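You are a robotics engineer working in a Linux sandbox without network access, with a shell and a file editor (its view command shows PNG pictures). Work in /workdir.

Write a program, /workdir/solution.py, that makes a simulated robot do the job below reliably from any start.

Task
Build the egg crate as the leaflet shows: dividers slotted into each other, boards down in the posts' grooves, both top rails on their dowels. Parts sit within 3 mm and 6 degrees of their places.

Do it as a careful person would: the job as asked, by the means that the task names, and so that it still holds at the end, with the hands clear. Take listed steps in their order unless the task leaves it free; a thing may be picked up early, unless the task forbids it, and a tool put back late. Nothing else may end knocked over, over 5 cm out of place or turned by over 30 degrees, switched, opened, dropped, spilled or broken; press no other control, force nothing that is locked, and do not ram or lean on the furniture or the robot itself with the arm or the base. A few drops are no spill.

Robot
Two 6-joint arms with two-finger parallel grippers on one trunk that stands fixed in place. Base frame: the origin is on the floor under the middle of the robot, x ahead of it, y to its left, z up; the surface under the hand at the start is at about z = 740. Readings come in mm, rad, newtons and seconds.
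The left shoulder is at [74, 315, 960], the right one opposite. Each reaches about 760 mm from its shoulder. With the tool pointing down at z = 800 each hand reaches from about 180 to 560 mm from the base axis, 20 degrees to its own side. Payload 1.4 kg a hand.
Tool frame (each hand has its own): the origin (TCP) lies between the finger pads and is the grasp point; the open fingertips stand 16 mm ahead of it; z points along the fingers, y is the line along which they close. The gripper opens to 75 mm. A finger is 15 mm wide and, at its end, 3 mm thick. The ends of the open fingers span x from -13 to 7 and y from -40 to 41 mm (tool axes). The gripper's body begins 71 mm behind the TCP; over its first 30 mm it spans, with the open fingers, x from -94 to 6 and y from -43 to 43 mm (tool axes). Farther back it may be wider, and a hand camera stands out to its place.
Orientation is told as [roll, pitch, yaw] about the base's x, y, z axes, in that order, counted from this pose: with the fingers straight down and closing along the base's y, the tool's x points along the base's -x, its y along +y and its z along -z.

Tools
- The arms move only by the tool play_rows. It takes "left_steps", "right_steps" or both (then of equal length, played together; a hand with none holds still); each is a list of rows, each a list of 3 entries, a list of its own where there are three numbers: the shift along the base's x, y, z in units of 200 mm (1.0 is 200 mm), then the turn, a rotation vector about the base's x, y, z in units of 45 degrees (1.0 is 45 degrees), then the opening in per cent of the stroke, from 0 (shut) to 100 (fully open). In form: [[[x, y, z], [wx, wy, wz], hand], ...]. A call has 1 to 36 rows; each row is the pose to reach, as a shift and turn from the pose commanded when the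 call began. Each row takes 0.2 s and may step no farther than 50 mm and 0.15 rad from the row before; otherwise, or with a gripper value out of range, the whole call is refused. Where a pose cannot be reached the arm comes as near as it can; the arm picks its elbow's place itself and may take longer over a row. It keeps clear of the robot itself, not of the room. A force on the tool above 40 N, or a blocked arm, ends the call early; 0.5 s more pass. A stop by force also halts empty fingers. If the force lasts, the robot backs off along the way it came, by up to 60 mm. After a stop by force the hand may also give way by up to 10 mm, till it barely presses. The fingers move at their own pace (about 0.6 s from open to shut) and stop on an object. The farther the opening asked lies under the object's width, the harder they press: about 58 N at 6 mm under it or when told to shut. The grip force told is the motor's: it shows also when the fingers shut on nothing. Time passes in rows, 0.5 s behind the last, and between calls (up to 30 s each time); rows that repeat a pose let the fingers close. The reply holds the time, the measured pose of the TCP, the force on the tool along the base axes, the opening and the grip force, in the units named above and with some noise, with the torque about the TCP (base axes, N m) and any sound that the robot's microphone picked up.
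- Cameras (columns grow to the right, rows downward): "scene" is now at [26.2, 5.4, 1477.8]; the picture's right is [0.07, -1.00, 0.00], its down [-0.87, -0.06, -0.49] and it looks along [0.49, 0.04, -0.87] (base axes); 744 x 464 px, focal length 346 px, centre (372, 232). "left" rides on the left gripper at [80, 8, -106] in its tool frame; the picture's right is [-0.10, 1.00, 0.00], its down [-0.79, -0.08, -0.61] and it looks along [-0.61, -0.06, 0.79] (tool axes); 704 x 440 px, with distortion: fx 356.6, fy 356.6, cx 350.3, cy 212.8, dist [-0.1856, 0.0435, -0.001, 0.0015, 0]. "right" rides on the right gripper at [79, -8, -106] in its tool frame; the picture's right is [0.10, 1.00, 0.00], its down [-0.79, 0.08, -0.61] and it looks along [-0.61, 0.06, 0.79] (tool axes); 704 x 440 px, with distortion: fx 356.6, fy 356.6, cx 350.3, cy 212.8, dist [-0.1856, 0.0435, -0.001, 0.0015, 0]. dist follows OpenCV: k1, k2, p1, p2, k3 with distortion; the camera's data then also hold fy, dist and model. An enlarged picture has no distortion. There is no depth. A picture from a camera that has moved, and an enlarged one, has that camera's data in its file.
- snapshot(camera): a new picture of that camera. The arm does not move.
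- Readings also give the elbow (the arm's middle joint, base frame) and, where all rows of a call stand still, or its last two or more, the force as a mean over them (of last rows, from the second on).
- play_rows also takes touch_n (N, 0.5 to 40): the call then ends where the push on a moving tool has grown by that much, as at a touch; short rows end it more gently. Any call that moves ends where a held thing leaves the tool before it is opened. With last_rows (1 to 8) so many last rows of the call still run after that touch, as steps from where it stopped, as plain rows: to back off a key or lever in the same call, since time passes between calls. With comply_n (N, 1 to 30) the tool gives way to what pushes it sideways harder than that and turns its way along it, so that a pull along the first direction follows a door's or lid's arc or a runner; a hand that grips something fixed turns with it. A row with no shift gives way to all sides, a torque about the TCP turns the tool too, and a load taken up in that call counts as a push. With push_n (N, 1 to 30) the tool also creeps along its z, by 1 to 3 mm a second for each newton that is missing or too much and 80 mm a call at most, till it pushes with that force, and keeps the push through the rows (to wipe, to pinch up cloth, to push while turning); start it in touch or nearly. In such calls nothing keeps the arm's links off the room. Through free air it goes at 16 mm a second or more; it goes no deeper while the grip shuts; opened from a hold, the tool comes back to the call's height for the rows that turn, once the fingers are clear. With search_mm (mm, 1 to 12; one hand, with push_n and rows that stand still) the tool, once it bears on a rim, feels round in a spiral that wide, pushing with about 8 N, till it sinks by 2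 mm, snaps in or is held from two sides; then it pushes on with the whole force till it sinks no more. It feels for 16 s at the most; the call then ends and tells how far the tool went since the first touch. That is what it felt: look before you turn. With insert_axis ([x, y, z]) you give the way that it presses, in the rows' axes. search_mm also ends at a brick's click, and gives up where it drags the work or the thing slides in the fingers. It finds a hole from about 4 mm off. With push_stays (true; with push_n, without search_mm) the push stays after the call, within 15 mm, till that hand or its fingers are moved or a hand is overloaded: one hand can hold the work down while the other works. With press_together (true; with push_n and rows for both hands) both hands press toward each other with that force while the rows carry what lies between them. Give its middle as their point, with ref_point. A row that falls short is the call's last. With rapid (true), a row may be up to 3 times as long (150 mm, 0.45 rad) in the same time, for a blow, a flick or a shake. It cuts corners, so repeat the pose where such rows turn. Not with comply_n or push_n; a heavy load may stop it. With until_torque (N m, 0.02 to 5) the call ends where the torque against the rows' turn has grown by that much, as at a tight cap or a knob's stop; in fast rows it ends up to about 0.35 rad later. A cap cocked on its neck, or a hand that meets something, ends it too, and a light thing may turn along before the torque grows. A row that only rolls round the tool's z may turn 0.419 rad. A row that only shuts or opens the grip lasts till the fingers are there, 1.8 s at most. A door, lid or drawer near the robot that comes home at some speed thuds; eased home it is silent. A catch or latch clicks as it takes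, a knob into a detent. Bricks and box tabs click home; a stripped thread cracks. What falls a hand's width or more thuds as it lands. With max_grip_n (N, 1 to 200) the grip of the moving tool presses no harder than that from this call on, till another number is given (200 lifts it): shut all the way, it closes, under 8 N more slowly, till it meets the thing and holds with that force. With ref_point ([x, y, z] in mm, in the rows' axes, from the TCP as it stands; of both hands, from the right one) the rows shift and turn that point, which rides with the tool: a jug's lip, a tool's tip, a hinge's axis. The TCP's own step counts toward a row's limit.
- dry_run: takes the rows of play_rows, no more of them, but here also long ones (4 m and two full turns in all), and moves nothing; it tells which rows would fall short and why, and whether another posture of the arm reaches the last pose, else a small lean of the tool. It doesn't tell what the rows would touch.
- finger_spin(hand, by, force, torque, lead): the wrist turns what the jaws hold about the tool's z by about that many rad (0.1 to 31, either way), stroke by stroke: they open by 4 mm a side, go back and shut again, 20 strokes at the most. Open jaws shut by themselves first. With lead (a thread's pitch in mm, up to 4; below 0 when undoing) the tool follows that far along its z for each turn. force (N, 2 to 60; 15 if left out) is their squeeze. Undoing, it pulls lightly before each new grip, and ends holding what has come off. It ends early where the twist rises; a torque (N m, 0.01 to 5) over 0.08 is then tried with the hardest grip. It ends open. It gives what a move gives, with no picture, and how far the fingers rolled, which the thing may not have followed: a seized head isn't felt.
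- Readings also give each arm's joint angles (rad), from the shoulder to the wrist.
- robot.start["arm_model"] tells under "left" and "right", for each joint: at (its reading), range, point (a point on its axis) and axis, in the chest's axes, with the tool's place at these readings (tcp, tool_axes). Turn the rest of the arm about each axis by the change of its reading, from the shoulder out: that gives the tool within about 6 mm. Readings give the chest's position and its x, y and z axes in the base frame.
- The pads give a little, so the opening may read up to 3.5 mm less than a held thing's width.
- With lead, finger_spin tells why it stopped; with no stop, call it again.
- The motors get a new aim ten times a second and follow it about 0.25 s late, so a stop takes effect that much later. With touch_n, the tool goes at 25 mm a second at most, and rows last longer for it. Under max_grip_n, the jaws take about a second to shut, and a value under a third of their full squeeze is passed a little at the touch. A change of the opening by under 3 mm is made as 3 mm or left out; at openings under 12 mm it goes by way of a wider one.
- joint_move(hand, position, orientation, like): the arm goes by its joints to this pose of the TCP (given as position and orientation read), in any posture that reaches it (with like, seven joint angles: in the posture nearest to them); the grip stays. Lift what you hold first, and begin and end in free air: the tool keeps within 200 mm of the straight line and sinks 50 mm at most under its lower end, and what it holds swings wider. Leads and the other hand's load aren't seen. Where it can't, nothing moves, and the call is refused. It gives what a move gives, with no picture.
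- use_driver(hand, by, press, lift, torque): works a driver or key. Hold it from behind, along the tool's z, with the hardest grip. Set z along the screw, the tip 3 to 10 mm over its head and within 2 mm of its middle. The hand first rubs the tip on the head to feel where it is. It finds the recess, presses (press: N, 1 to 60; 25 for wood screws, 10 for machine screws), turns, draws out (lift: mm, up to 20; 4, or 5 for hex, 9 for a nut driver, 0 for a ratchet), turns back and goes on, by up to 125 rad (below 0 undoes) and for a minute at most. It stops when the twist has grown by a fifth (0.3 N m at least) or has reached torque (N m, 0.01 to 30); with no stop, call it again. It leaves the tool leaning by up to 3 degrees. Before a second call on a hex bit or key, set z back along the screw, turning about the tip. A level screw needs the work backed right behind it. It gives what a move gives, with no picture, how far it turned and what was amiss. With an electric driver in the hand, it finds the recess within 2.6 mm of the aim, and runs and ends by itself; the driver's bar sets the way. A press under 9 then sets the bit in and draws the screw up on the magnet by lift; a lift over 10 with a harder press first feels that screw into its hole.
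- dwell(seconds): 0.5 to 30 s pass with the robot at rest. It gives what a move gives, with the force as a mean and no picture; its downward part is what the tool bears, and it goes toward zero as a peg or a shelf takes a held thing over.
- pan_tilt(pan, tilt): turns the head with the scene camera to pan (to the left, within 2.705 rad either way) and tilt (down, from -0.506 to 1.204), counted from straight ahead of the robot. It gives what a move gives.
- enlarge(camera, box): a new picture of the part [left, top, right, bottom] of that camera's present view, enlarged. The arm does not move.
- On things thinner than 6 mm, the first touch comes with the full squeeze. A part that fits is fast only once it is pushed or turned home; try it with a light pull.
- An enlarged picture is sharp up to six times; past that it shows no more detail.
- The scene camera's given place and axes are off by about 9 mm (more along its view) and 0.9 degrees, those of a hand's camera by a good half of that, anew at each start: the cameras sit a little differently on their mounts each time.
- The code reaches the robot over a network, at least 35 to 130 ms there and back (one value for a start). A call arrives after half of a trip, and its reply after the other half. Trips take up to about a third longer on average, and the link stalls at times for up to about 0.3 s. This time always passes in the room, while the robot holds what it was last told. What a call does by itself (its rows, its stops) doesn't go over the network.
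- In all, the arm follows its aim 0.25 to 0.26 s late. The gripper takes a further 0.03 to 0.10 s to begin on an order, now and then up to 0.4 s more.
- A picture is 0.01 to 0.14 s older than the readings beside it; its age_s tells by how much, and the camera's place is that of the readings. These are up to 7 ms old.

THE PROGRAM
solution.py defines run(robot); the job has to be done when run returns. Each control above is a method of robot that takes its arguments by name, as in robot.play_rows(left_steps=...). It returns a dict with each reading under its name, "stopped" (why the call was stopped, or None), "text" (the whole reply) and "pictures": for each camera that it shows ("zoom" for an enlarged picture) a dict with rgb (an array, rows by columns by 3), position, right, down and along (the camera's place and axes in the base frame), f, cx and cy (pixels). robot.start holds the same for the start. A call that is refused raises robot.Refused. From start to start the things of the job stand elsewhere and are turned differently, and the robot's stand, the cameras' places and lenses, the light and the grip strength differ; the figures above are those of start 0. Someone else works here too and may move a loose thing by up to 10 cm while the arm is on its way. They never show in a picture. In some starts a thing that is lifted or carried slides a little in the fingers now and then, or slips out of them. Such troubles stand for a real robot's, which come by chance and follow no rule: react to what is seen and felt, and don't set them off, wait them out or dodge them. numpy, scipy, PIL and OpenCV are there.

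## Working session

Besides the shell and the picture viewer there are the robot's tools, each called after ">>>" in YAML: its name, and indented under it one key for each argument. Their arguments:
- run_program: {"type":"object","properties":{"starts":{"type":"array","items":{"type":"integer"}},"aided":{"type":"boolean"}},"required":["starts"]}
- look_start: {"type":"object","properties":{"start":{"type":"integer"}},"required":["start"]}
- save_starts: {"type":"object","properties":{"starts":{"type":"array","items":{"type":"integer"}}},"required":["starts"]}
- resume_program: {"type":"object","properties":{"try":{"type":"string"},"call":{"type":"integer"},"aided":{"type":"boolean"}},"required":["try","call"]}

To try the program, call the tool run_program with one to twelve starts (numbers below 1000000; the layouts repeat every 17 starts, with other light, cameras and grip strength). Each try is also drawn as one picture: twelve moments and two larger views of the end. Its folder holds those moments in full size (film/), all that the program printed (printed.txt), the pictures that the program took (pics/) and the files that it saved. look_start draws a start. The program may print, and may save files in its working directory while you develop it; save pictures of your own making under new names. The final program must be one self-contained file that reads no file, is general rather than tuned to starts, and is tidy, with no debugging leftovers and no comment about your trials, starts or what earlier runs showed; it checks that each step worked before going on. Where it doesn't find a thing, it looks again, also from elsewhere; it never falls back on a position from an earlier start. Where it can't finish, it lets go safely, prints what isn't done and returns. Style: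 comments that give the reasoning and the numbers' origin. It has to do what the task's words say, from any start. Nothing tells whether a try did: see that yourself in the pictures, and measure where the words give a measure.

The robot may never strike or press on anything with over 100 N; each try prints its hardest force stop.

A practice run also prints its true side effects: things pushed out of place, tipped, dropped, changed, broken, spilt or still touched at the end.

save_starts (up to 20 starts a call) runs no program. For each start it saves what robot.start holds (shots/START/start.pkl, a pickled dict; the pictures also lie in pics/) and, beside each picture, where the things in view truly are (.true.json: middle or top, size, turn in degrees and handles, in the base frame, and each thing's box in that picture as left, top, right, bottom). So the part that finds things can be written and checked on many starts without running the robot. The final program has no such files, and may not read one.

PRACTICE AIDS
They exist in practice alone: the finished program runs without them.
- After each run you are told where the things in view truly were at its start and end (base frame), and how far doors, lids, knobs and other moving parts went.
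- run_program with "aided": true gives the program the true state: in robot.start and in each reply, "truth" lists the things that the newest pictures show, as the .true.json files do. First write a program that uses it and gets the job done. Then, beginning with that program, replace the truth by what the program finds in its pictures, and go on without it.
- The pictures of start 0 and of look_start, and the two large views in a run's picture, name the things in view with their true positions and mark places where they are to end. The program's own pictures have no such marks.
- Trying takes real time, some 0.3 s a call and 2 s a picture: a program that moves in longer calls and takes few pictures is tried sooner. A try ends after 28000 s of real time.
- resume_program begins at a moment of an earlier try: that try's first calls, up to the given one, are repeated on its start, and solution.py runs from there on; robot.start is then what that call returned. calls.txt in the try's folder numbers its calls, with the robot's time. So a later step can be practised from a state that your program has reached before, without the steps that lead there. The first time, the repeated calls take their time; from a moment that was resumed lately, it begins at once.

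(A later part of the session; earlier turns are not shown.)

```bash
cd /workdir && cat src/50_bench.py && cat src/37_fallen.py
```

```text
# ----------------------------------------------------------------------------
# What is where: the arms, the cameras and the things, kept up to date from pictures
# ----------------------------------------------------------------------------
class Changed(Halt):
    """The pictures don't show a thing where it was."""

    def __init__(self, thing=None):
        super().__init__(f"the {thing.name} is not where it was" if thing else "things have moved")
        self.thing = thing


def corners(thing, margin=0.0):
    boxes = thing.shape.boxes
    return apply(thing.world, box_points(boxes[:, 0].min(0) - margin, boxes[:, 1].max(0) + margin, 1e3))


def outline_balls(thing, step=10):
    """Points on the edges of a thing's box, in its own axes, as balls of no size."""
    boxes = thing.shape.boxes
    return np.pad(box_points(boxes[:, 0].min(0), boxes[:, 1].max(0), step), ((0, 0), (0, 1)))


class Bench:
    def __init__(self, robot):
        self.robot, self.rng = robot, np.random.default_rng(0)
        self.left, self.right = self.arms = Arm(robot, "left"), Arm(robot, "right")
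        self.left.partner, self.right.partner = self.right, self.left
        self.things, self.missing, self.marks = [], [], []
        self.floor = self.head = self.open_table = None
        self.wide = {arm.name: View(robot.start["pictures"][arm.name], arm.camera) for arm in self.arms}
        # The plate that carries the arms may overhang the table.
        self.trunk = Frame(np.eye(4), Shape().solid((-300, -520, 800), (175, 520, 865)))
        # A wall runs along the table's left end; an arm may hide that end in this first picture.
        picture = robot.start["pictures"]["scene"]
        self.wall = Frame(pose(EY * max(Survey(View(picture, Frame(given_pose(picture)))).left_end(), 590)),
                          Shape().solid((-300, 0, 0), (1000, 300, 2000)))

    def family(self, thing):
        return [t for t in self.things if t.rides_on(thing)]

    def strangers(self, *frames):
        return [t for t in self.things if not any(t.rides_on(frame) for frame in frames)]

    def obstacles(self, *frames):
        return self.strangers(*frames) + [self.trunk, self.wall]

    # -- pictures
    def view(self, arm=None, points=None):
        """A picture from a hand or the head, enlarged on the points if there are any, the arms masked."""
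        name, camera = (arm.name, arm.camera) if arm else ("scene", self.head)
        if points is None:
            picture = self.robot.snapshot(camera=name)["pictures"][name]
        else:
            size, uv = self.wide[name].size, self.wide[name].project(points)
            half = np.clip((np.ptp(uv, axis=0) / size).max(), 1 / 6, 0.98) * size / 2
            centre = np.clip((uv.min(0) + uv.max(0)) / 2, half + 1, size - half - 1)
            box = np.r_[centre - half, centre + half].round(1).tolist()
            picture = self.robot.enlarge(camera=name, box=box)["pictures"]["zoom"]
        view = View(picture, camera)
        self.mask(view)
        return view

    def close_up(self, thing):
        return self.view(None, np.vstack([corners(t, 15) for t in self.family(thing)]))

    def mask(self, view):
        view.cover(np.zeros_like(view.blind))
        for arm in self.arms:
            frames, own = arm.links(arm.q), view.camera is arm.camera
            lumps = [apply(frames[6], finger_corners(arm.width, side, rows))
                     for side in (-1, 1) for rows in ([0, 1], [1, 2], [2, 3, 4, 5])]
            lumps += [apply(frames[link], points) for link, points in (COVERS[:1] if own else COVERS)]
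            margin = 1.2 if own else 2 + np.sqrt(np.trace(arm.hand_doubt()[:3, :3]))
            for lump in lumps:
                local = apply(inv(view.camera.world), lump)
                local = local[local[:, 2] > 20]
                if len(local) > 2:
                    hull = cv2.convexHull(view.pixels(local).round().astype(np.int32))
                    cv2.fillConvexPoly(view.blind, hull, 1)
                    cv2.polylines(view.blind, [hull], True, 1, int(2 * margin * view.f[0] / local[:, 2].mean()) + 1)

    def look(self, views, *wanted):
        """Fits the hands and the things to the views. The wanted things have to show, each near where it was."""
        shown = [t for t in self.things if any(view.faces(corners(t, 20)) for view in views)]
        screens = shown + [self.trunk]
        arms = [arm for arm in self.arms if arm.held or any(view.camera is arm.camera for view in views)]
        free = {arm.hand: arm.hand_doubt() for arm in arms}
        for thing in shown:
            if thing in wanted or thing.parent is self.floor and self.floor in wanted:
                free[thing] = thing.doubt + thing.wander
            elif thing.parent is None:
                free[thing] = thing.doubt + thing.wander / (1 if any(t.rides_on(thing) for t in wanted) else 25)
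        before = {frame: frame.local for frame in free}
        means = {**before, **{t: t.place for t in shown if t in free and t.place is not None}}
        widened = dict.fromkeys(free, 1)
        standing = [t for t in shown if not any(t.rides_on(arm.hand) for arm in arms)]
        for arm in arms:
            hunt([view for view in views if view.camera is arm.camera], standing, screens, arm.hand, free[arm.hand],
                 self.rng)
        self.marks, doubts = fit(views, shown, screens, free, (3, 1.5, 1), means)
        # What fits badly or is restless is sought farther afield, and stays there if it fits better.
        # A big miss is never put down to a hand: it is far more likely that a thing has moved.
        for widen in (1, 12):
            found = False
            for frame in sorted((f for f in free if widen == 1 or f in shown), key=lambda f: f.parent is not None):
                count, share = support(self.marks, frame)
                if count > 15 and (share < (0.72 if widen == 1 else 0.6 if frame in wanted else 0.45)
                                   or widen == 1 and frame in shown and frame.restless):
                    loose = (free[frame] + (doubt(2, 0.5) if frame not in shown else frame.wander)) * widen
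                    if self.seek(views, shown, screens, frame, loose):
                        found, widened[frame] = True, 4 * widen
                        means[frame] = frame.local
            if found:
                self.marks, doubts = fit(views, shown, screens, {f: C * widened[f] for f, C in free.items()},
                                         (2, 1), means)
        missing = [t for t in wanted if not self.shows(t)]
        if missing or any(len(m.uv) > 60 and support([m])[1] < 0.35 for m in self.marks if m.view is views[0]):
            for frame in free:
                frame.local = before[frame]
            raise Changed(*missing[:1])
        for arm in arms:
            arm.learn(doubts[arm.hand])
        for thing in shown:
            if thing in free and thing.place is None:
                thing.doubt = doubts[thing]

    def seek(self, views, shown, screens, frame, loose):
        """Tries a frame all over its covariance; tells whether it has found a clearly better pose."""
        start = frame.local
        own = [view for view in views if view.camera.rides_on(frame)]
        bodies = [t for t in shown if t.rides_on(frame) != bool(own)]
        views = own or views
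        old = merit(fit(views, bodies, screens, {frame: loose}, (1,))[0], frame)
        frame.local = start
        hunt(views, bodies, screens, frame, loose, self.rng, tries=800)
        marks, _ = fit(views, bodies, screens, {frame: loose}, (2, 1))
        if merit(marks, frame) > old + 3 + 0.03 * support(marks, frame)[0]:
            return True
        frame.local = start
        return False

    def shows(self, thing):
        count, share = support(self.marks, thing)
        return count >= 15 and share > 0.45

    # -- the first look round
    def find_kit(self):
        """Finds the floor, the racks with their parts and the rails, and the head camera's true place."""
        for pan, tilt in ((0, 0.98), (0.12, 0.9), (-0.12, 1.06)):
            self.robot.pan_tilt(pan=pan, tilt=tilt)
            self.robot.dwell(seconds=0.5)
            picture = self.robot.snapshot(camera="scene")["pictures"]["scene"]
            self.head, self.things = Frame(given_pose(picture)), []
            wide = self.wide["scene"] = View(picture, self.head)
            self.mask(wide)
            survey, found = Survey(wide), []
            for kind in [FLOOR, *RACKS, RAIL, RAIL]:
                thing = Thing(kind, flat(0, 0, FLOOR_TOP if kind is FLOOR else TABLE))
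                family = [thing] + [Thing(stocked, local, thing) for stocked, local in kind.stock]
                for part in family[1:]:
                    # A post has little play in its block; a board can slide and lean in its ribs.
                    part.doubt = doubt((0.5, 0.5, 0.1), (0.5, 0.5, 2)) if part.kind is POST else doubt(
                        (2, 0.4, 0.1), (2, 0.1, 0.3))
                    part.wander = part.doubt / 2
                found.append(search(survey, thing, family, self.things, self.rng))
                self.things += family
            if all(found):
                break
        else:
            raise Halt("the kit could not be found")
        self.floor = self.things[0]
        tops = [t for t in self.things if t.parent is None]
        views = [self.close_up(top) for top in tops[:4]]
        # The known sizes and the level table give the camera's height and lean.
        free = {self.head: doubt(10, 1), **{t: sliding(30, 5) for t in tops}}
        fit([wide], self.things, self.things, free, (2, 1))
        fit([wide] + views, self.things, self.things, free, (4, 2, 1))
        # The block looks the same either way round, but its posts' grooves don't.
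        block, *posts = self.family(tops[3])
        block.local = max((block.local, block.local @ flat(0, 0, 0, np.pi)),
                          key=lambda local: sum(self.evidence(block, views, local, post) for post in posts))
        self.marks, _ = fit([wide] + views, self.things, self.things, free, (1.5, 1))
        survey = Survey(wide)
        self.open_table, self.wall.local = survey.open_table(self.things), pose(EY * max(survey.left_end(), 590))

    def evidence(self, frame, views, local, part):
        """How many more of a part's edge points show than chance would give, were a frame at this pose."""
        start, frame.local = frame.local, local
        marks = [m for m in (Marks(view, [part], self.things, pitch=3) for view in views) if len(m.uv)]
        for m in marks:
            m.search(3)
        count, share = support(marks)
        frame.local = start
        return count * (share - 0.55)

    def turn_to_fit(self, part, views, upright=False):
        """Colour doesn't tell which way grooves and slots face; the edges do. What has neither is taken as upright."""
        start, ways = part.local, part.kind.alike()
        if upright or part.kind in (SIDE, END, RAIL):
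            top = max((part.world @ turn)[2, 2] for turn in ways)
            ways = [turn for turn in ways if (part.world @ turn)[2, 2] > top - 1e-6]
        # In its socket a post shows only one groove, and chance may then favour a wrong turn by a dozen points.
        trust = 12 if upright else 3
        part.local = start @ max(ways, key=lambda turn: self.evidence(part, views, start @ turn, part)
                                 + trust * np.allclose(turn, np.eye(4)))
        # Its covariances count in its own axes.
        carry = carrying(inv(part.local) @ start)
        part.doubt, part.wander = carry @ part.doubt @ carry.T, carry @ part.wander @ carry.T

    def find_fingers(self, arm, views):
        """The camera sits some millimetres off its given place on the hand; the fingers' outline tells where."""
        fingers = Frame(np.eye(4), fingers_shape(arm.width), arm.hand)
        loose, given = doubt((4, 4, 7), 0.1), arm.camera.local
        for view in views:
            view.cover(np.zeros_like(view.blind))
        hunt(views, [fingers], [], arm.camera, loose, self.rng)
        marks, _ = fit(views, [fingers], [], {arm.camera: loose}, (3, 1.5, 1), {arm.camera: given})
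        for view in views:
            self.mask(view)
        return support(marks)[1]

    # -- looking round again
    def lose(self, part):
        part.attach(None)
        part.place, part.fallen = None, True
        self.things.remove(part)
        self.missing.append(part)

    def confirm(self, thing):
        with suppress(Changed):
            self.look([self.close_up(thing)], thing)
            return True
        return False

    def take_stock(self, suspect):
        """Finds again what has been moved on the table. Parts that don't show, and a suspect one, go missing."""
        survey = Survey(self.view())
        for top in [t for t in self.things if t.parent is None]:
            family, before = self.family(top), top.local
            if not self.confirm(top):
                top.doubt = sliding(3, 1.5, before)
                if not (search(survey, top, family, self.strangers(top), self.rng) and self.confirm(top)):
                    top.local = before
                    if top.kind in LEAFLET:
                        self.lose(top)
                    continue
                suspect = None if suspect in family else suspect
            for part in (t for t in family if t.kind in LEAFLET):
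                count, share = support(self.marks, part)
                if part is suspect or count > 30 and share < 0.3:
                    self.lose(part)

    def clues(self, view, kind):
        return Clues(view, kind, self.things, [self.trunk], self.open_table)

    def adopt(self, part):
        """Takes a fallen part, as found, back among the things; it rides on what it lies on."""
        self.missing.remove(part)
        self.things.append(part)
        part.restless = False
        part.doubt, part.wander = doubt(2, 2, part.kind.middle), doubt(0.7, 0.7, part.kind.middle)
        if part.over_table()[3] < 3.5:
            part.rest_on_table()
        elif part.over_table()[0] > 4:
            middle = (part.world @ part.kind.middle)[:3, 3]
            for top in (t for t in self.things if t.kind not in LEAFLET):
                if (np.abs(apply(inv(top.world), middle)) < top.shape.boxes[0, 1])[:2].all():
                    part.attach(top)
# ----------------------------------------------------------------------------
# Finding a part that has fallen: it may lie any way round, on or between the other things
# ----------------------------------------------------------------------------
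def first_hits(view, pixels, bodies):
    """How far along the view each pixel meets a body or else the table, which body (or -1), and where."""
    T = view.camera.world
    rays = view.rays(pixels) @ T[:3, :3].T
    depth, owner = (TABLE - T[2, 3]) / np.minimum(rays[:, 2], -1e-3), np.full(len(rays), -1)
    for i, body in enumerate(bodies):
        back = inv(body.world)
        start, scale = apply(back, T[:3, 3]), 1 / (back[:3, :3] @ rays.T + 1e-9)
        for box in body.shape.boxes:
            t = (box - start)[:, :, None] * scale
            enter, leave = np.minimum(*t).max(0), np.maximum(*t).min(0)
            hit = (enter < leave) & (enter > 0) & (enter < depth)
            depth[hit], owner[hit] = enter[hit], i
    return depth, owner, T[:3, 3] + rays * depth[:, None]


def height_chart(bodies):
    """The height of the highest thing over each cell of the table."""
    chart = np.full((len(GRID_X), len(GRID_Y)), TABLE, np.float32)
    boxes = [apply(body.world, box_points(*box, 1e3)) for body in bodies for box in body.shape.boxes]
    for points in sorted(boxes, key=lambda points: points[:, 2].max()):
        cells = ((points[:, 1::-1] - (GRID_Y[0], GRID_X[0])) / CELL).round().astype(np.int32)
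        cv2.fillConvexPoly(chart, cv2.convexHull(cells), float(points[:, 2].max()))
    return chart


@cache
def box_faces(kind):
    """Points on a part's main box, about its middle, with their normals and their shares of the broadest face."""
    rows = []
    for axis, side in product(range(3), (-1, 1)):
        ticks = [midpoints(extent, min(int(extent / 14) + 1, 8)) for extent in kind.size]
        ticks[axis] = [side * kind.size[axis] / 2]
        points = list(product(*ticks))
        rows += [(*p, *side * np.eye(3)[axis], kind.size.min() / kind.size[axis] / len(points)) for p in points]
    return np.array(rows, np.float32)


class Clues:
    """What a view shows beyond the known things: a part's colour in place of another, and unexplained edges."""

    def __init__(self, view, kind, known, screens, open_table):
        self.view, self.kind = view, kind
        pixels = np.stack(np.meshgrid(*(np.arange(0, n, 2.0) for n in view.size)), -1)
        hits = first_hits(view, pixels, known + screens)
        depth, owner, spots = (hit.reshape(*pixels.shape[:2], -1).squeeze() for hit in hits)
        clear = view.inside(pixels, 0)
        table = clear & (owner < 0) & (on_grid(open_table, spots) > 10)
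        shares, _ = colour_shares(view, pixels[table if table.any() else clear])
        shares = {name: share[::2, ::2] for name, share in shares.items()}
        self.gain = (shares[kind.colour] - shares["table"]) * table
        for i, thing in enumerate(known):
            self.gain += (shares[kind.colour] - shares[thing.kind.colour or "dark"]) * (owner == i)
        self.depth = np.where(clear, depth, 0)
        explained = np.zeros_like(view.blind)
        u, v = Marks(view, known, known + screens, pitch=2).uv.round().astype(int).T
        explained[v, u] = 1
        foreign = cv2.resize(((owner < 0) & ~table | (owner >= len(known))).astype(np.uint8), view.size)
        self.distances = edge_distances(view, view.blind | foreign | cv2.dilate(explained, np.ones((5, 5))))
        outline = Shape().block(-kind.size / 2, kind.size / 2).samples
        self.outline = outline[outline[:, 13] % int(kind.size.max() / 14) == 0].astype(np.float32)

    def score(self, poses, blur):
        """For poses of the main box's middle; about 1 each for a whole face of its colour and for all its edges."""
        to_camera = (inv(self.view.camera.world) @ poses).astype(np.float32)
        R, t = to_camera[:, :3, :3].transpose(0, 2, 1), to_camera[:, None, :3, 3]
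        sight = unit(-t @ to_camera[:, :3, :3])[:, 0]

        def shown(points):
            local = points @ R + t
            uv = self.view.pixels(local)
            u, v = np.moveaxis(np.clip(uv, 0, self.view.size - 2).round().astype(int), -1, 0)
            inside = np.abs(uv - np.stack([u, v], -1)).max(-1) < 1
            return uv, u, v, inside & (local[..., 2] < self.depth[v // 2, u // 2] + 8)

        faces = box_faces(self.kind)
        _, u, v, seen = shown(faces[:, :3])
        colour = (self.gain[v // 2, u // 2] * seen * np.maximum(sight @ faces[:, 3:6].T, 0)) @ faces[:, 6]
        uv, u, v, seen = shown(self.outline[:, :3])
        seen &= np.maximum(sight @ self.outline[:, 6:9].T, sight @ self.outline[:, 9:12].T) > 0
        along = self.view.pixels((self.outline[:, :3] + self.outline[:, 3:6]) @ R + t) - uv
        way = np.round(np.arctan2(-along[..., 0], along[..., 1]) * 8 / np.pi).astype(int) % 8
        width = np.maximum(blur * self.view.f[0] / np.abs(t[..., 2]), 1.2)
        near = 1 / (1 + (self.distances[way, v, u] / width) ** 2)
        return colour + 2 * ((near - 0.25) * seen).mean(1)


def locate(kind, clues, chart, open_table, last, reach, rng, count=40000):
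    """The pose that explains the clues best, and its score. last is where the part was, reach how far it may have got.

    Tumbled poses are let down on the chart of heights; the best of them then climb in ever smaller steps."""
    middle, hull = last @ kind.middle, box_faces(kind)[:, :3]
    broad = SQUARE_TURNS[np.abs(SQUARE_TURNS[:, 2, kind.size.argmin()]).argmax()]
    tilts = rng.normal(size=(count, 3)) * (1, 1, 0) * rng.choice((0.01, 0.15, 0.4, 1.0), (count, 1))
    turn = Rotation.from_rotvec(tilts) * Rotation.from_rotvec(np.outer(rng.uniform(0, 2 * np.pi, count), EZ))
    poses = np.tile(middle, (count, 1, 1))
    poses[:, :3, :3] = turn.as_matrix() @ broad
    poses[:, :2, 3] += rng.normal(size=(count, 2)) * reach

    def lowest(poses):
        """How far each pose is above the things under it, and above the table."""
        points = hull @ poses[:, :3, :3].transpose(0, 2, 1) + poses[:, None, :3, 3]
        return (points[..., 2] - on_grid(chart, points)).min(1), points[..., 2].min(1) - TABLE

    def stirred(poses, step):
        out = poses.copy()
        size = step * rng.uniform(0.2, 1.3, (len(poses), 1)) * (rng.random((len(poses), 6)) < 0.6)
        twists = rng.normal(size=(len(poses), 6)) * size
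        # A turn about each axis moves the farthest corner by about a step.
        out[:, :3, :3] = poses[:, :3, :3] @ Rotation.from_rotvec(
            twists[:, 3:] * 2 / np.maximum(np.roll(kind.size, 1), np.roll(kind.size, 2))).as_matrix()
        out[:, :3, 3] += np.einsum("nij,nj->ni", poses[:, :3, :3], twists[:, :3])
        return out

    def worth(poses, blur):
        batches = np.array_split(poses, len(poses) // 4000 + 1)
        scores = np.concatenate([sum(clue.score(batch, blur) for clue in clues) for batch in batches])
        over, above = lowest(poses)
        away = np.linalg.norm((poses - middle)[:, :2, 3], axis=1)
        unlikely = (on_grid(open_table, poses[:, :3, 3]) < 10) + 0.1 * np.log1p((away / reach) ** 2)
        return scores - unlikely - 0.02 * (np.maximum(over - 6, 0) + 3 * np.maximum(-above - 1, 0))

    # Some have dropped straight down, and some have slipped in between the things.
    poses[:count // 8] = stirred(np.tile(middle, (count // 8, 1, 1)), 10)
    over, above = lowest(poses)
    poses[:, 2, 3] -= over + (above - over) * np.clip(rng.uniform(-2, 1.5, count), 0, 1)
    poses[0] = middle
    for blur, seeds in zip((8, 8, 6, 5, 4, 3, 2, 1.5, 1, 0.7), (300, 300, 200, 120, 80, 50, 30, 20, 12, 8)):
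        poses = poses[np.argsort(-worth(poses, blur))[:seeds]]
        for _ in range(3):
            family = np.concatenate([poses, stirred(np.tile(poses, (3000 // seeds, 1, 1)), 1.5 * blur)])
            scores = worth(family, blur).reshape(-1, seeds)
            poses = family[scores.argmax(0) * seeds + np.arange(seeds)]
    scores = scores.max(0)
    return poses[scores.argmax()] @ inv(kind.middle), scores.max()
```

```bash
cd /workdir && sed -n 1,330p src/60_plan.py
```

```text
# ----------------------------------------------------------------------------
# Planning: grasps, the order of the parts, where the work should lie, and the arms' ways
# ----------------------------------------------------------------------------
NEVER = 1000.0  # the cost of what cannot be done
MARGIN = 7.0  # between each open finger and the part
HANDOVER_COST, HANDOVER_WAY = 8.0, 80.0  # as against a poor hold; the straight way in and out of each hand
HAND_TURNS = np.array([rot(EZ * heading * DEG) @ rot(EX * lean * DEG) @ rot(-EY * tilt * DEG) @ DOWN
                       for heading in range(0, 360, 20) for lean in range(-60, 61, 20) for tilt in range(-20, 61, 20)])


@cache
def grasp_pose(height, depth, heading, tilt):
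    """The tool with its lowest corner depth under a height, and the pads' ends about the z axis."""
    back = (TIP - 6) * np.sin(tilt) * np.array([np.cos(heading), np.sin(heading), 0])
    return tool_pose(EZ * (height + TIP * np.cos(tilt) + 7 * abs(np.sin(tilt)) - depth) - back, heading, tilt)


class Grasps:
    """Tool poses in a thing's axes, each with the width gripped, the opening before that, its depth and a cost.

    hold is square to the faces; take may slant off them to reach farther, and the pads then square the thing up."""

    def __init__(self, *columns):
        self.columns = self.hold, self.take, self.width, self.opening, self.depth, self.cost = columns

    def __getitem__(self, which):
        return Grasps(*(column[which] for column in self.columns))

    def square(self):
        return self[np.abs(self.take - self.hold).max((1, 2)) < 1e-6]


def grasps_at(spots, leans=(0,), skews=(0,), tilts=(-15, -8, 0, 8, 15, 22, 29, 35, 40, 45, 50)):
    """A spot is (frame, height, width, depth, cost): the pads close along the frame's y on what stands there."""
    rows = []
    for (frame, height, width, depth, cost), lean, skew in product(spots, leans, skews):
        # At the height of a thing, a tilted finger is up to 30 mm wide.
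        opening = round((width + 30 * abs(np.sin(skew * DEG))) / np.cos(skew * DEG) + 2 * MARGIN)
        rise = abs(np.sin(lean * DEG))
        if skew and opening > STROKE or rise * width > height / 2:
            continue
        # The lean tips the thing over a lower edge, which leaves the low finger no deeper.
        slant = pose(EZ * rise * opening / 2, rot(EZ * skew * DEG) @ rot(EX * lean * DEG))
        for heading, tilt in product((0, np.pi), tilts):
            hold = grasp_pose(height, depth, heading, tilt * DEG)
            rows.append((frame @ hold, frame @ slant @ hold, width, min(opening, STROKE), depth,
                         cost + (tilt / 40) ** 2 + abs(lean) ** 0.5 + abs(skew) / 10))
    return Grasps(*(np.array(column) for column in zip(*rows)))


def part_grasps(kind, offsets, depth, leans=(0,)):
    """Off the middle, the weight turns a part in the pads, and one end of it is less well guided."""
    return grasps_at([(flat(x, 0, 0, axis), kind.size[2], kind.size[1], depth, (x / 50) ** 2)
                      for x in offsets for axis in ((0, QUARTER) if kind is POST else (0,))], leans)


@cache
def pinches(kind):
    """Every way to get hold of a part, however it lies; those for building are only a few of them."""
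    spots = []
    for R in SQUARE_TURNS[SQUARE_TURNS[:, :, 0].sum(1) > 0]:
        length, width, height = np.abs(R.T) @ kind.size
        offsets = np.linspace(-1, 1, 2 * int(length / 50) + 1) * max(length / 2 - 12, 0)
        # On a thin board the fingertips go right down to the table.
        for x, depth in product(offsets if width <= BOARD_HEIGHT else (), (min(height + 0.5, 11), 18)):
            spots.append((kind.middle @ pose(R=R) @ pose((x, 0, -height / 2)), height, width, depth,
                          (x / 60) ** 2 + (18 - depth) / 8))
    return grasps_at(spots, (0, -7, 7, -14, 14) if kind is RAIL else (0,), (0, -15, 15, -35, 35),
                     (-45, -30, -15, 0, 15, 30, 45, 55))


# The offsets keep the fingers off the slots and the dividers that cross. The ribs let a board lean by 5 degrees.
GRASPS = {LONG: part_grasps(LONG, (-26, 26), 22),
          CROSS: part_grasps(CROSS, (-7, 0, 7), 18, (0, -3, 3)),
          POST: part_grasps(POST, (0,), 26),
          SIDE: part_grasps(SIDE, (-26, 0, 26), 19),
          END: part_grasps(END, (-13, 0, 13), 20, (0, -3, 3)),
          RAIL: part_grasps(RAIL, (-55, -28, 0, 28, 55), 10.5, (0, -7, 7, -14, 14)),
          # The floor is dragged by a pair of clips, a stand by an empty pair of ribs.
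          FLOOR: grasps_at([(flat(a * CLIP_X, b * CLIP_Y, 0, axis), CLIP_HEIGHT, width, 7.5, cost)
                            for a, b in SIGNS for axis, width, cost in ((0, 14, 0), (QUARTER, 24, 0.5))])}
GRASPS.update({rack: grasps_at([(flat(x, T[1, 3], 0), 22, kind.size[1] + 17.4, 11, (x / 30) ** 2 + abs(T[1, 3]) / 80)
                                for kind, T in rack.stock for x in (-30, 0, 30)]) for rack in RACKS[:2]})
# How far above its place a part first meets what guides it.
ENTRY = {LONG: CLIP_HEIGHT, CROSS: DIVIDER_HEIGHT, POST: TENON, SIDE: POST_HEIGHT + DOWEL, END: POST_HEIGHT + DOWEL,
         RAIL: DOWEL}
# Half the distance between the two points at which a part meets its guides, and what it meets there.
SPAN = {LONG: CLIP_X, CROSS: CLIP_Y, POST: 7, SIDE: SIDE.size[0] / 2, END: END.size[0] / 2, RAIL: POST_Y}
MATES = {LONG: FLOOR, CROSS: LONG, POST: FLOOR, SIDE: POST, END: POST, RAIL: POST}


class Gate:
    """A rim that a part passes at a height over its place; slack is how far off it may be, along and across.

    With end 1 or -1 only that end passes it, and the part dips by so much towards its end 1.
    The gate goes with the parts that form the rim, by up to follows along and across."""

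    def __init__(self, kind, height, slack, end=0, dip=0.0, along=0.0, follows=(50, 50)):
        self.height, self.slack, self.follows = height, slack, np.array(follows) * (height > 0)
        self.ends = [(end + 1) // 2] if end else [0, 1]
        self.pose = pose((along, 0, height + end * dip), rot(EY * dip / SPAN[kind]))


def gates(kind, low=0, leaning=False):
    """The gates of a kind of part from the top down, the floor's face last. The chamfers take about 1.5 mm."""
    if kind in (SIDE, END):
        # The dowels leave 2 mm at either end, the grooves 0.5 mm without a chamfer that way. So one corner
        # goes in first, well inside its groove, and then lies against its post while the other follows.
        return [Gate(kind, POST_HEIGHT + DOWEL, (0.8, 1)), Gate(kind, POST_HEIGHT, (0.8, 0.5), 1, 3.25, -2.1),
                Gate(kind, POST_HEIGHT, (0.8, 0.6), -1, 3.25, 1.6), Gate(kind, 0, None)]
    if kind is CROSS:
        # Two dividers meet at their edges, and again where the edges reach the slots' ends. From there on
        # the cross divider, its low end first, draws the long ones into line and sets them upright.
        slots = [Gate(kind, SLOT_END, (0.6, 1), end, 3.75 * low, follows=(50, 1.5)) for end in (low, -low)]
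        plumb = Gate(kind, SLOT_END - 7, (0.8, 1), follows=(0, 1.5)) if leaning else slots[1]
        return [Gate(kind, DIVIDER_HEIGHT, (0.9, 0.5)), *slots, plumb, Gate(kind, 0, (1.5, 0.6))]
    if kind is LONG:
        return [Gate(kind, CLIP_HEIGHT, (1.5, 0.5)), Gate(kind, 0, (1, 3))]
    return [Gate(kind, ENTRY[kind], (0.45, 0.45)), Gate(kind, 0, None)]


def turns(kind, right_only=False):
    """The ways round that a part may go into a place, each with a cost.

    A post that the wrist cannot bring round from the block goes in facing another way, and is turned from there."""
    if kind is POST:
        return [(flat(0, 0, 0, i * QUARTER), 9 * (i > 0)) for i in range(1 if right_only else 4)]
    return [(np.eye(4), 0), (flat(0, 0, 0, np.pi), 0)]


def reach_cost(arm, tools, rise, spare=2 * DEG):
    """Grows as a joint nears its limit, at the tool poses or that much above them, and on the other arm's side.

    It also grows near a pose at which something has gone wrong, so that the next go is a different one."""
    room = np.minimum(*(headroom(arm.true_angles(shifted(tools, EZ * z)) - arm.errors[:6]) for z in (0, rise)))
    # Within 10 degrees of a limit the small moves of fitting may run into it.
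    cost = sum(weight * np.maximum(1 - room / (zone * DEG), 0) ** 2 for weight, zone in ((2, 25), (8, 10)))
    cost += np.maximum(-arm.side * tools[..., 1, 3] / 90 - 1, 0) ** 2
    for T in arm.mishaps:
        apart_mm, apart_rad = (tools - T)[..., :2, 3], (tools - T)[..., :3, :3] / np.sqrt(2)
        cost += 3 * np.exp(-((apart_mm / 30) ** 2).sum(-1) - ((apart_rad / (15 * DEG)) ** 2).sum((-1, -2)))
    return np.where(room > spare, cost, NEVER)


def gap_cost(gap):
    return np.where(gap > 2, 3 * np.maximum(1 - gap / 12, 0) ** 2, NEVER)


def hand_gaps(tools, openings, bodies, which=True):
    """The open gripper's clearance from the table and the bodies at each tool pose (at those in which only)."""
    gaps = np.full(len(tools), 30.0)
    for opening in np.unique(openings):
        some = (openings == opening) & which
        if some.any():
            gaps[some] = clearance(carried(tools[some], gripper_balls(opening)), bodies, table=TABLE - 2)
    return gaps


def apart(balls, others):
    """The smallest gap between two sets of balls."""
    return (cdist(balls[:, :3], others[:, :3]) - balls[:, 3:] - others[:, 3]).min()


def oddness(kind, hold):
    """How unlike the grasps for building a hold is; 8 mm or 12 degrees from the nearest one count as 1."""
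    D = inv(hold) @ GRASPS[kind].hold
    turn = np.linalg.norm(rotvec(D[:, :3, :3]), axis=1)
    return ((np.linalg.norm(D[:, :3, 3], axis=1) / 8) ** 2 + (turn / (12 * DEG)) ** 2).min()


def slide_path(start, goal, timing=1.0):
    """Poses from start to goal on the table; the turn comes early for a timing under 1 and late for one over it."""
    turn = wrap(yaw_of(goal) - yaw_of(start))
    return np.array([flat(*(start[:3, 3] + s * (goal - start)[:3, 3]), yaw_of(start) + turn * s ** timing)
                     for s in np.linspace(0, 1, 13)])


def footprint(thing, family):
    """The outlines of a thing and of all that rides on it, in its own axes."""
    return np.vstack([carried(inv(thing.world) @ part.world, outline_balls(part, 20)) for part in family])


class Move:
    """Which arm takes which part, by which grasp, and where to."""

    def __init__(self, arm, part, grasp, place=None):
        self.arm, self.part, self.grasp, self.place = arm, part, grasp, place


def cheapest_of(options):
    """Of (cost, anything) the one with the lowest cost; None in place of what cannot be done."""
    return min([(NEVER, None), *options], key=lambda option: option[0])


class Planner(Bench):
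    def loose(self, kind):
        return [t for t in self.things if t.kind is kind and t.place is None]

    def vacant(self, kind):
        taken = [t.place[:3, 3] for t in self.things if t.kind is kind and t.place is not None]
        return [place for place in kind.places if not any(np.allclose(place[:3, 3], p) for p in taken)]

    def free_arms(self):
        return [arm for arm in self.arms if arm.held is None]

    def tied(self):
        """Until a cross divider ties them, the long ones tip over in their clips at a breath, by 12 degrees."""
        return len(self.vacant(CROSS)) < len(CROSS.places)

    def passages(self, kind):
        """All poses over its place that a part may have to take, that in the place last."""
        lows = (1, -1) if kind is CROSS and not self.tied() else (0,)
        return np.array([gate.pose for low in lows for gate in gates(kind, low)])[:, None]

    def entered(self, part):
        """The vacant place between whose guides a part stands, if any."""
        for place, (turn, _) in product(self.vacant(part.kind), turns(part.kind, True)):
            off = twist_between(self.floor.world @ place @ turn, part.world)
            if (np.abs(off) < spread((8, 6, ENTRY[part.kind] - 2), 15)).all():
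                return place @ turn
        return None

    # -- parts
    def next_move(self, parts):
        """The first move of the cheapest order for these parts of one kind; None if none of them is in reach."""
        kind = parts[0].kind
        grasps, places = GRASPS[kind], self.vacant(kind)
        ghosts = [Frame(place, kind.shape, self.floor) for place in places]
        others = self.obstacles(*parts)

        def costs(tools, rise, own, peers):
            """By arm and grasp for the reach and the room at the last tools; by peer, should it stand there."""
            reach = np.array([reach_cost(arm, tools, rise).max(0) for arm in self.arms])
            gaps = [hand_gaps(tools[-1], grasps.opening, bodies, reach.min(0) < NEVER)
                    for bodies in [others] + [[peer] * (peer is not own) for peer in peers]]
            return reach + gap_cost(gaps[0]), gap_cost(np.array(gaps[1:]))

        way = self.passages(kind)
        picks = [costs(part.world @ grasps.take[None], 20, part, parts) for part in parts]
        puts = [[costs(ghost.world @ turn @ way @ grasps.hold, 8, ghost, ghosts) for turn, _ in turns(kind)]
                for ghost in ghosts]

        @cache
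        def cheapest(waiting, empty):
            options = [(NEVER * len(empty), None)]
            filled = [j for j in range(len(places)) if j not in empty]
            # The middle cross divider goes first: it ties the long ones together with the least leverage.
            for j, i in product(empty[:1] if kind is CROSS else empty, waiting):
                pick = grasps.cost + picks[i][0] + picks[i][1][list(waiting)].max(0)
                rest = cheapest(tuple(k for k in waiting if k != i), tuple(k for k in empty if k != j))[0]
                for (turn, extra), (put, blocked) in zip(turns(kind), puts[j]):
                    total = extra + pick + put + blocked[filled].max(0, initial=0)
                    a, g = np.unravel_index(total.argmin(), total.shape)
                    if total[a, g] < NEVER:
                        options.append((total[a, g] + rest, Move(self.arms[a], parts[i], grasps[g], places[j] @ turn)))
            return min(options, key=lambda option: option[0])

        return cheapest(tuple(range(len(parts))), tuple(range(len(places))))[1]

    def deliveries(self, arm, part, grasps, lenient=False):
        """The places that come next for a part, and by place and grasp the cost of putting it there."""
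        kind = part.kind
        way, places, costs = self.passages(kind), [], []
        for place, (turn, extra) in product(self.vacant(kind)[:1 if kind is CROSS else None], turns(kind)):
            places.append(place @ turn)
            tools = self.floor.world @ place @ turn @ way @ grasps.hold
            cost = extra + reach_cost(arm, tools, 8, (1 if lenient else 3) * DEG).max(0)
            gaps = hand_gaps(tools[-1], grasps.opening, self.obstacles(part), cost < NEVER)
            costs.append(cost + gap_cost(gaps + 4 * lenient))
        return places, np.array(costs)

    def pickings(self, part, count=6):
        """The cheapest few pinches of each free arm for a part as it lies, as (cost, move)."""
        grasps, around, options = pinches(part.kind), self.obstacles(part), []
        tools = part.world @ grasps.take
        # The hand comes from above, and the pads can turn only what lies free under it.
        grasps, tools = grasps[tools[:, 2, 2] < -0.45], tools[tools[:, 2, 2] < -0.45]
        for arm in self.free_arms():
            cost = grasps.cost + reach_cost(arm, tools, 20) + 3 * (1 + tools[:, 2, 2])
            found = []
            for some in np.array_split(np.argsort(cost)[:(cost < NEVER).sum()], 20):
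                # The fingertips may touch what the part lies on.
                gaps = hand_gaps(tools[some] @ pose(-EZ * 4), grasps.opening[some], around)
                for g, gap in zip(some[gaps > 2], gaps[gaps > 2]):
                    held = tools[g] @ inv(grasps.hold[g])
                    rising = carried(np.array([shifted(held, EZ * z) for z in (6, 40, 80)]), outline_balls(part))
                    cost[g] += gap_cost(gap) + 6 * (clearance(rising, around, table=0).min() < 0)
                    found.append((cost[g], Move(arm, part, grasps[g])))
                if len(found) > 10 * count:
                    break
            options += sorted(found, key=lambda option: option[0])[:count]
        return options

    def fetch(self, part):
        """A move for a part that no grasp for building reaches: some pinch, to be followed by a handover if need be."""
        options = []
        for cost, move in self.pickings(part):
            direct = self.deliveries(move.arm, part, move.grasp[None])[1].min() + oddness(part.kind, move.grasp.hold)
            options.append((cost + min(direct, self.handover(move.arm, part, move.grasp)[0]), move))
        return cheapest_of(options)[1]

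    def handover(self, giver, part, grasp):
        """(cost, move) for the other hand to take over a part in the air; the move's place is in the room."""
        taker, grasps, options = giver.partner, GRASPS[part.kind].square(), []
        hold, opening = grasp.hold, grasp.opening
        backs = np.array([pose(-EZ * back) for back in (0, 30, HANDOVER_WAY)])
        mine = np.vstack(carried(hold @ backs, gripper_balls(opening)))
        gaps = np.array([apart(mine, np.vstack(carried(T @ backs, gripper_balls(o))))
                         for T, o in zip(grasps.hold, grasps.opening)])
        # Each hand may be 5 mm off in a posture that no picture has shown yet.
        worth = grasps.cost + gap_cost((gaps - 8) / 2) + self.deliveries(taker, part, grasps)[1].min(0)
        grasps, worth = grasps[worth < NEVER], worth[worth < NEVER]

        def strain(arm, tools):
            return sum(reach_cost(arm, tools @ back, 0) for back in backs[::2]) + 6 * (1 + tools[..., 2, 2]) ** 2

        poses = np.array([pose((x, y, 925), R) for x in (330, 400, 470) for y in (-70, 0, 70)
                          for R in HAND_TURNS @ hold[:3, :3].T]) @ inv(part.kind.middle)
        # Should the part fall, it had better not be near the table's edge.
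        own = strain(giver, poses @ hold) + 5 * np.maximum(1 - on_grid(self.open_table, poses[:, :3, 3]) / 100, 0)
        poses, own = poses[own < NEVER], own[own < NEVER]
        total = own[:, None] + worth + strain(taker, poses[:, None] @ grasps.hold)
        for k, g in zip(*np.unravel_index(np.argsort(total, axis=None)[:150:3], total.shape)):
            hands, limbs = zip(*[(carried(T, gripper_balls(o)), arm_balls(arm.links(arm.solve(T)))) for arm, T, o in (
                (giver, poses[k] @ hold, opening), (taker, poses[k] @ grasps.hold[g], grasps.opening[g]))])
            everything = np.vstack([*hands, carried(poses[k], outline_balls(part))])
            gap = min(clearance(everything, self.obstacles(part), enough=50),
                      apart(limbs[0], np.vstack([hands[1], limbs[1]])), apart(limbs[1], hands[0]))
            cost = HANDOVER_COST + total[k, g] + gap_cost((gap - 20) / 2)
            options.append((cost, Move(taker, part, grasps[g], poses[k])))
```

```bash
cd /workdir && sed -n 330,520p src/60_plan.py; sed -n 308,342p src/70_job.py
```

```text
            options.append((cost, Move(taker, part, grasps[g], poses[k])))
        return cheapest_of(options)

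    def build_cost(self, floors):
        """What the rest of the job would cost in reach with the floor at each of these poses."""
        # The fingers need about 30 mm between the crate and the trunk.
        nearest = carried(floors, outline_balls(self.floor, 1e3))[..., 0].min(1)
        total, level = gap_cost(nearest - self.trunk.shape.boxes[0, 1, 0] - 30), pose(EZ * FLOOR_TOP)
        built = [Frame(level, FLOOR.shape)]
        for kind in LEAFLET:
            grasps, parts, places = GRASPS[kind].square(), self.loose(kind), self.vacant(kind)
            # A place that neither arm reaches is bad enough to rule a pose out if there is any other.
            table = np.full((len(parts), len(places), len(floors)), NEVER / 10)
            for arm in self.arms:
                picks = np.reshape([reach_cost(arm, t.world @ grasps.hold, 20) for t in parts], (-1, len(grasps.hold)))
                # A part that is out of reach will be brought nearer on its side, or handed over from the other.
                for pick, part in zip(picks, parts):
                    if pick.min() >= NEVER and part.world[1, 3] * arm.side > 0:
                        pick[:] = 0
                picks = np.minimum(picks, 3 * HANDOVER_COST)
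                for (j, place), (turn, extra) in product(enumerate(places), turns(kind)):
                    tools = place @ turn @ grasps.hold
                    cost = extra + grasps.cost + gap_cost(hand_gaps(level @ tools, grasps.opening, built))
                    some = np.flatnonzero(cost < NEVER)
                    put = cost[some] + reach_cost(arm, floors[:, None] @ tools[some], ENTRY[kind] + 10)
                    table[:, j] = np.minimum(table[:, j], (picks[:, None, some] + put).min(2, initial=NEVER))
            total = total + np.min([sum((table[i, j] for j, i in enumerate(order)), np.zeros(len(floors)))
                                    for order in permutations(range(len(parts)), len(places))], 0)
            built += [Frame(level @ place, kind.shape) for place in kind.places]
        return total

    # -- sliding the floor or a stand
    def fixed_round(self, thing):
        """All but the parts that lie on the table, which can be lifted out of the way."""
        return [t for t in self.strangers(thing) if t.parent is not None or t.kind not in LEAFLET]

    def room_for(self, thing, poses):
        """The gap that a thing at each pose leaves to the table's edge and to all that is fixed."""
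        balls = carried(poses, footprint(thing, self.family(thing)))
        base = balls[:, balls[0, :, 2] < TABLE + 2, :3]
        return np.minimum(clearance(balls, self.fixed_round(thing), table=0, enough=50),
                          on_grid(self.open_table, base).min(1) + 5)

    def handle(self, thing, path):
        """The arm and the grasp that can follow the longest start of a path, and how many poses that is."""
        grasps, options = GRASPS[thing.kind], []
        tools = path[:, None] @ grasps.hold
        riders = [t for t in self.family(thing) if t is not thing]
        own = grasps.cost + gap_cost(hand_gaps(tools[0], grasps.opening, riders))
        around = self.fixed_round(thing) + [self.trunk, self.wall]
        for arm in self.free_arms():
            cost = np.maximum.accumulate(reach_cost(arm, tools, 12) + own)
            for k in range(0, len(path), 2):
                cost[k:] += gap_cost(hand_gaps(tools[k], grasps.opening, around, cost[k] < NEVER) - 5) / 3
            count = (cost < NEVER / 3).sum(0)
            best = (cost[count - 1, np.arange(len(count))] - 1.5 * count + NEVER * (count == 0)).argmin()
            options.append((count[best], -cost[count[best] - 1, best], arm, best))
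        count, _, arm, grasp = max(options, key=lambda option: option[:2])
        return arm, grasps[grasp], count

    def best_slide(self, thing, goals, worth):
        """The free path, if any, to the goal that is best by worth(goals), by its room and by the way's length."""
        start = thing.world
        goals = np.concatenate([[start], goals])
        room = self.room_for(thing, goals)
        least = min(12, room[0] - 3)
        goals, room = goals[room > least], room[room > least]
        way = (np.linalg.norm((goals - start)[:, :2, 3], axis=1) / 150
               + np.abs(wrap(np.arctan2(goals[:, 1, 0], goals[:, 0, 0]) - yaw_of(start))) / (60 * DEG))
        cost = worth(goals) + 3 * np.maximum(1 - room / 45, 0) ** 2 + way + 2 * (way > 1e-6)
        for k in np.argsort(cost)[:300]:
            if cost[k] >= NEVER:
                break
            if k == 0:
                return goals[:1]
            for timing in (1, 2.5, 0.4):
                path = slide_path(start, goals[k], timing)
                if self.room_for(thing, path).min() > least and self.handle(thing, path)[2] > 4:
                    return path
        return None

    def floor_slide(self):
        """Both arms have to reach all round the crate, which they do only between them and near the robot."""
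        yaw = yaw_of(self.floor.world)
        goals = np.array([flat(x, y, FLOOR_TOP, yaw + wrap(a * DEG - yaw, np.pi)) for x in range(300, 521, 20)
                          for y in range(-80, 141, 20) for a in range(-105, 16, 15)])
        return self.best_slide(self.floor, goals, self.build_cost)

    def stand_slide(self, stand):
        grasps = [(inv(stand.world) @ t.world @ GRASPS[t.kind].hold, GRASPS[t.kind].cost)
                  for t in self.family(stand) if t is not stand]
        arm = self.left if stand.world[1, 3] > 0 else self.right
        goals = np.array([shifted(stand.world @ flat(0, 0, 0, a * DEG), (x, y, 0)) for x in range(-200, 1, 20)
                          for y in range(-120, 121, 20) for a in (-30, -15, 0, 15, 30)])
        return self.best_slide(stand, goals, lambda poses: sum(
            (reach_cost(arm, poses[:, None] @ tools, 30) + 4 * cost).min(1) for tools, cost in grasps))

    def in_the_way(self, thing, path):
        swept = carried(path, footprint(thing, self.family(thing)))
        return [t for t in self.strangers(thing) if t.parent is None and t.kind in LEAFLET
                and clearance(swept, [t], table=0).min() < 18]

    def lay_aside(self, part, pickings, swept=()):
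        """Of (cost, move) the best one, with a place on the table that is clear of the swept frames."""
        around = self.obstacles(part)
        spots = np.array([flat(x, y, TABLE, a * DEG) for x in range(200, 541, 20) for y in range(-600, 601, 30)
                          for a in range(0, 360, 15)]) @ part.lying()
        balls = carried(spots, outline_balls(part, 30))
        edge = on_grid(self.open_table, balls[..., :3]).min(1)
        spots, balls, edge = spots[edge > 20], balls[edge > 20], edge[edge > 20]
        room = clearance(balls, around + list(swept), table=0, enough=70)
        # Out to the side it is in no one's way later; under the trunk it could not be lifted again.
        worth = 3 * (1 - room / 70) ** 2 + 3 * (1 - np.minimum(edge / 90, 1)) - np.abs(spots[:, 1, 3]) / 500
        worth += np.linalg.norm((spots - part.world)[:, :2, 3], axis=1) / 400
        worth += 20 * (room < 25) + NEVER * ((room < 8) | (balls[..., 0].min(1) < self.trunk.shape.boxes[0, 1, 0] + 15))
        options = []
        for cost, move in pickings:
            tools = spots @ move.grasp.hold
            total = cost + worth + reach_cost(move.arm, tools, 40)
            for k in np.argsort(total)[:60:4]:
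                gap = clearance(carried(tools[k], gripper_balls(move.grasp.opening)), around, table=0)
                options.append((total[k] + gap_cost(gap - 8), Move(move.arm, part, move.grasp, spots[k])))
        cost, move = cheapest_of(options)
        if cost > NEVER / 2:
            raise Halt(f"there is no room to lay the {part.name} aside")
        return move

    # -- the arms' ways
    def body_balls(self, arm, q):
        frames = arm.links(q)
        hand = [gripper_balls(round(arm.width))]
        if arm.held:
            hand.append(carried(arm.held.local, outline_balls(arm.held)))
        return np.concatenate([carried(frames[6], np.vstack(hand)), arm_balls(frames)], -2)

    def gaps(self, arm, path):
        """The clearance of an arm, with what it holds, from everything else at each set of joint angles."""
        balls = self.body_balls(arm, path)
        other = self.body_balls(arm.partner, arm.partner.q)
        return np.minimum(clearance(balls, self.obstacles(arm.hand)), [apart(b, other) for b in balls])

    def ladder(self, arm, q, level):
        """The lack of room, and the joint angles, on the way up to a level; under the trunk it first steps out."""
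        T, options = arm.links(q)[-1], []
        for out in (0, 30):
            rungs = np.vstack([q] + [drawn_in(arm.solve(shifted(T, (out, 0, z))))
                                     for z in np.arange(level - T[2, 3], 5, -20)[::-1]])
            gaps = self.gaps(arm, rungs)
            options.append((3 * (min(gaps[0], 8) - 2 - gaps.min()), rungs))
            if options[0][0] <= 0 or T[0, 3] > 280:
                break
        return min(options, key=lambda option: option[0])

    def route(self, arm, goal):
        """The lack of room, and three legs of joint angles: up, over everything as low as will do, and down."""
        options = []
        # A part that has fallen may stick up anywhere.
        for level in range(940 if self.missing else 780, 1061, 20):
            lacks, (up, down) = zip(*(self.ladder(arm, q, level) for q in (arm.q, goal)))
            over = np.linspace(up[-1], down[-1], int(np.abs(down[-1] - up[-1]).max() / (3 * DEG)) + 3)
            options.append((max(25 - self.gaps(arm, over).min(), *lacks), [up[1:], over[1:], down[::-1][1:]]))
            if options[-1][0] <= 0:
                break
        short, legs = min(options, key=lambda option: option[0])
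        return short, [leg for leg in legs if len(leg)]

    def best_view(self, arm, tools, liking):
        """(cost, joint angles) for the best of these tool poses to take a picture from."""
        q = arm.solve(tools)
        gaps = clearance(self.body_balls(arm, q), self.obstacles(arm.hand))
        cost = reach_cost(arm, tools, 0) + gap_cost(gaps - 15) - liking
        return cost.min(), q[cost.argmin()]

    def lookout(self, arm):
        """Joint angles at which the idle hand's camera sees the crate from the side, out of the other's way.

        The fingers leave only the top of its picture clear, which looks nearly along the tool."""
        azimuths, distances = np.array(list(product((90, 100, 110, 120), (290, 330)))).T
        tools = [tool_pose(apply(flat(*self.floor.world[:3, 3], away), (distance, 0, 250)), away + np.pi, 46 * DEG)
                 for away, distance in zip(arm.side * azimuths * DEG, distances)]
        return self.best_view(arm, np.array(tools), azimuths / 100 + distances / 200)[1]

    def overlook(self, spot, seen_along):
        """An arm and its joint angles for a picture of a spot, from another side than the pictures so far."""
        tools = np.array([tool_pose(spot, heading * DEG, tilt * DEG) @ pose(-EZ * 190 / np.cos(tilt * DEG))
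                          for heading in range(0, 360, 30) for tilt in (0, 15, 30, 45)])
        novelty = 4 * np.minimum(cdist(tools[:, :3, 2], seen_along).min(1), 0.7) - 4 * (1 + tools[:, 2, 2])
        cost, q, arm = min(((*self.best_view(arm, tools, novelty), arm) for arm in self.free_arms()),
                           key=lambda option: option[0])
        return arm, q
            if start < 2:
                break
            step = shifted(goal, EZ * max(start - 16, 0) * (start > 20))
            arm.glide(step @ inv(part.local), 40)
            if self.heights(part, step).mean() > 3:
                arm.glide(step @ inv(part.local), 40, push=arm.pressing(-EZ * force, part.world[:3, 3]))
                arm.play([arm.q])
            if start - self.heights(part, goal).mean() < 1:
                break

    def press(self, arm, part, force):
        arm.play([arm.q + arm.pressing(-EZ * force, part.world[:3, 3])] * 2 + [arm.q])

    def swing(self, arm, part, goal, rise, depth):
        """Pitches the shoulder till the part is so far past a gate."""
        for _ in range(3):
            left = self.heights(part, goal).mean() + depth
            if left > 1:
                arm.pulse(-np.eye(6)[1] * left / rise)

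    def thread(self, arm, part, place):
        """Looks, and deals with the first gate that the part has not passed. Tells whether it got through all."""
        tries, stage, patience, strained = [0] * len(gates(part.kind)), 0, 0, 0
        while max(tries) < 4 and strained < 2:
            self.study(arm, part, self.floor, aside=True)
            way = self.way_in(part, place)
            while stage and not self.passed(part, place, way[stage - 1], 0.3):
                stage -= 1
            while self.passed(part, place, way[stage], 2, tries[stage]):
                stage += 1
                if stage == len(way):
                    return True
            gate = way[stage]
            goal = self.opening(part.kind, place, gate)
            off = twist_between(goal, part.world)
```

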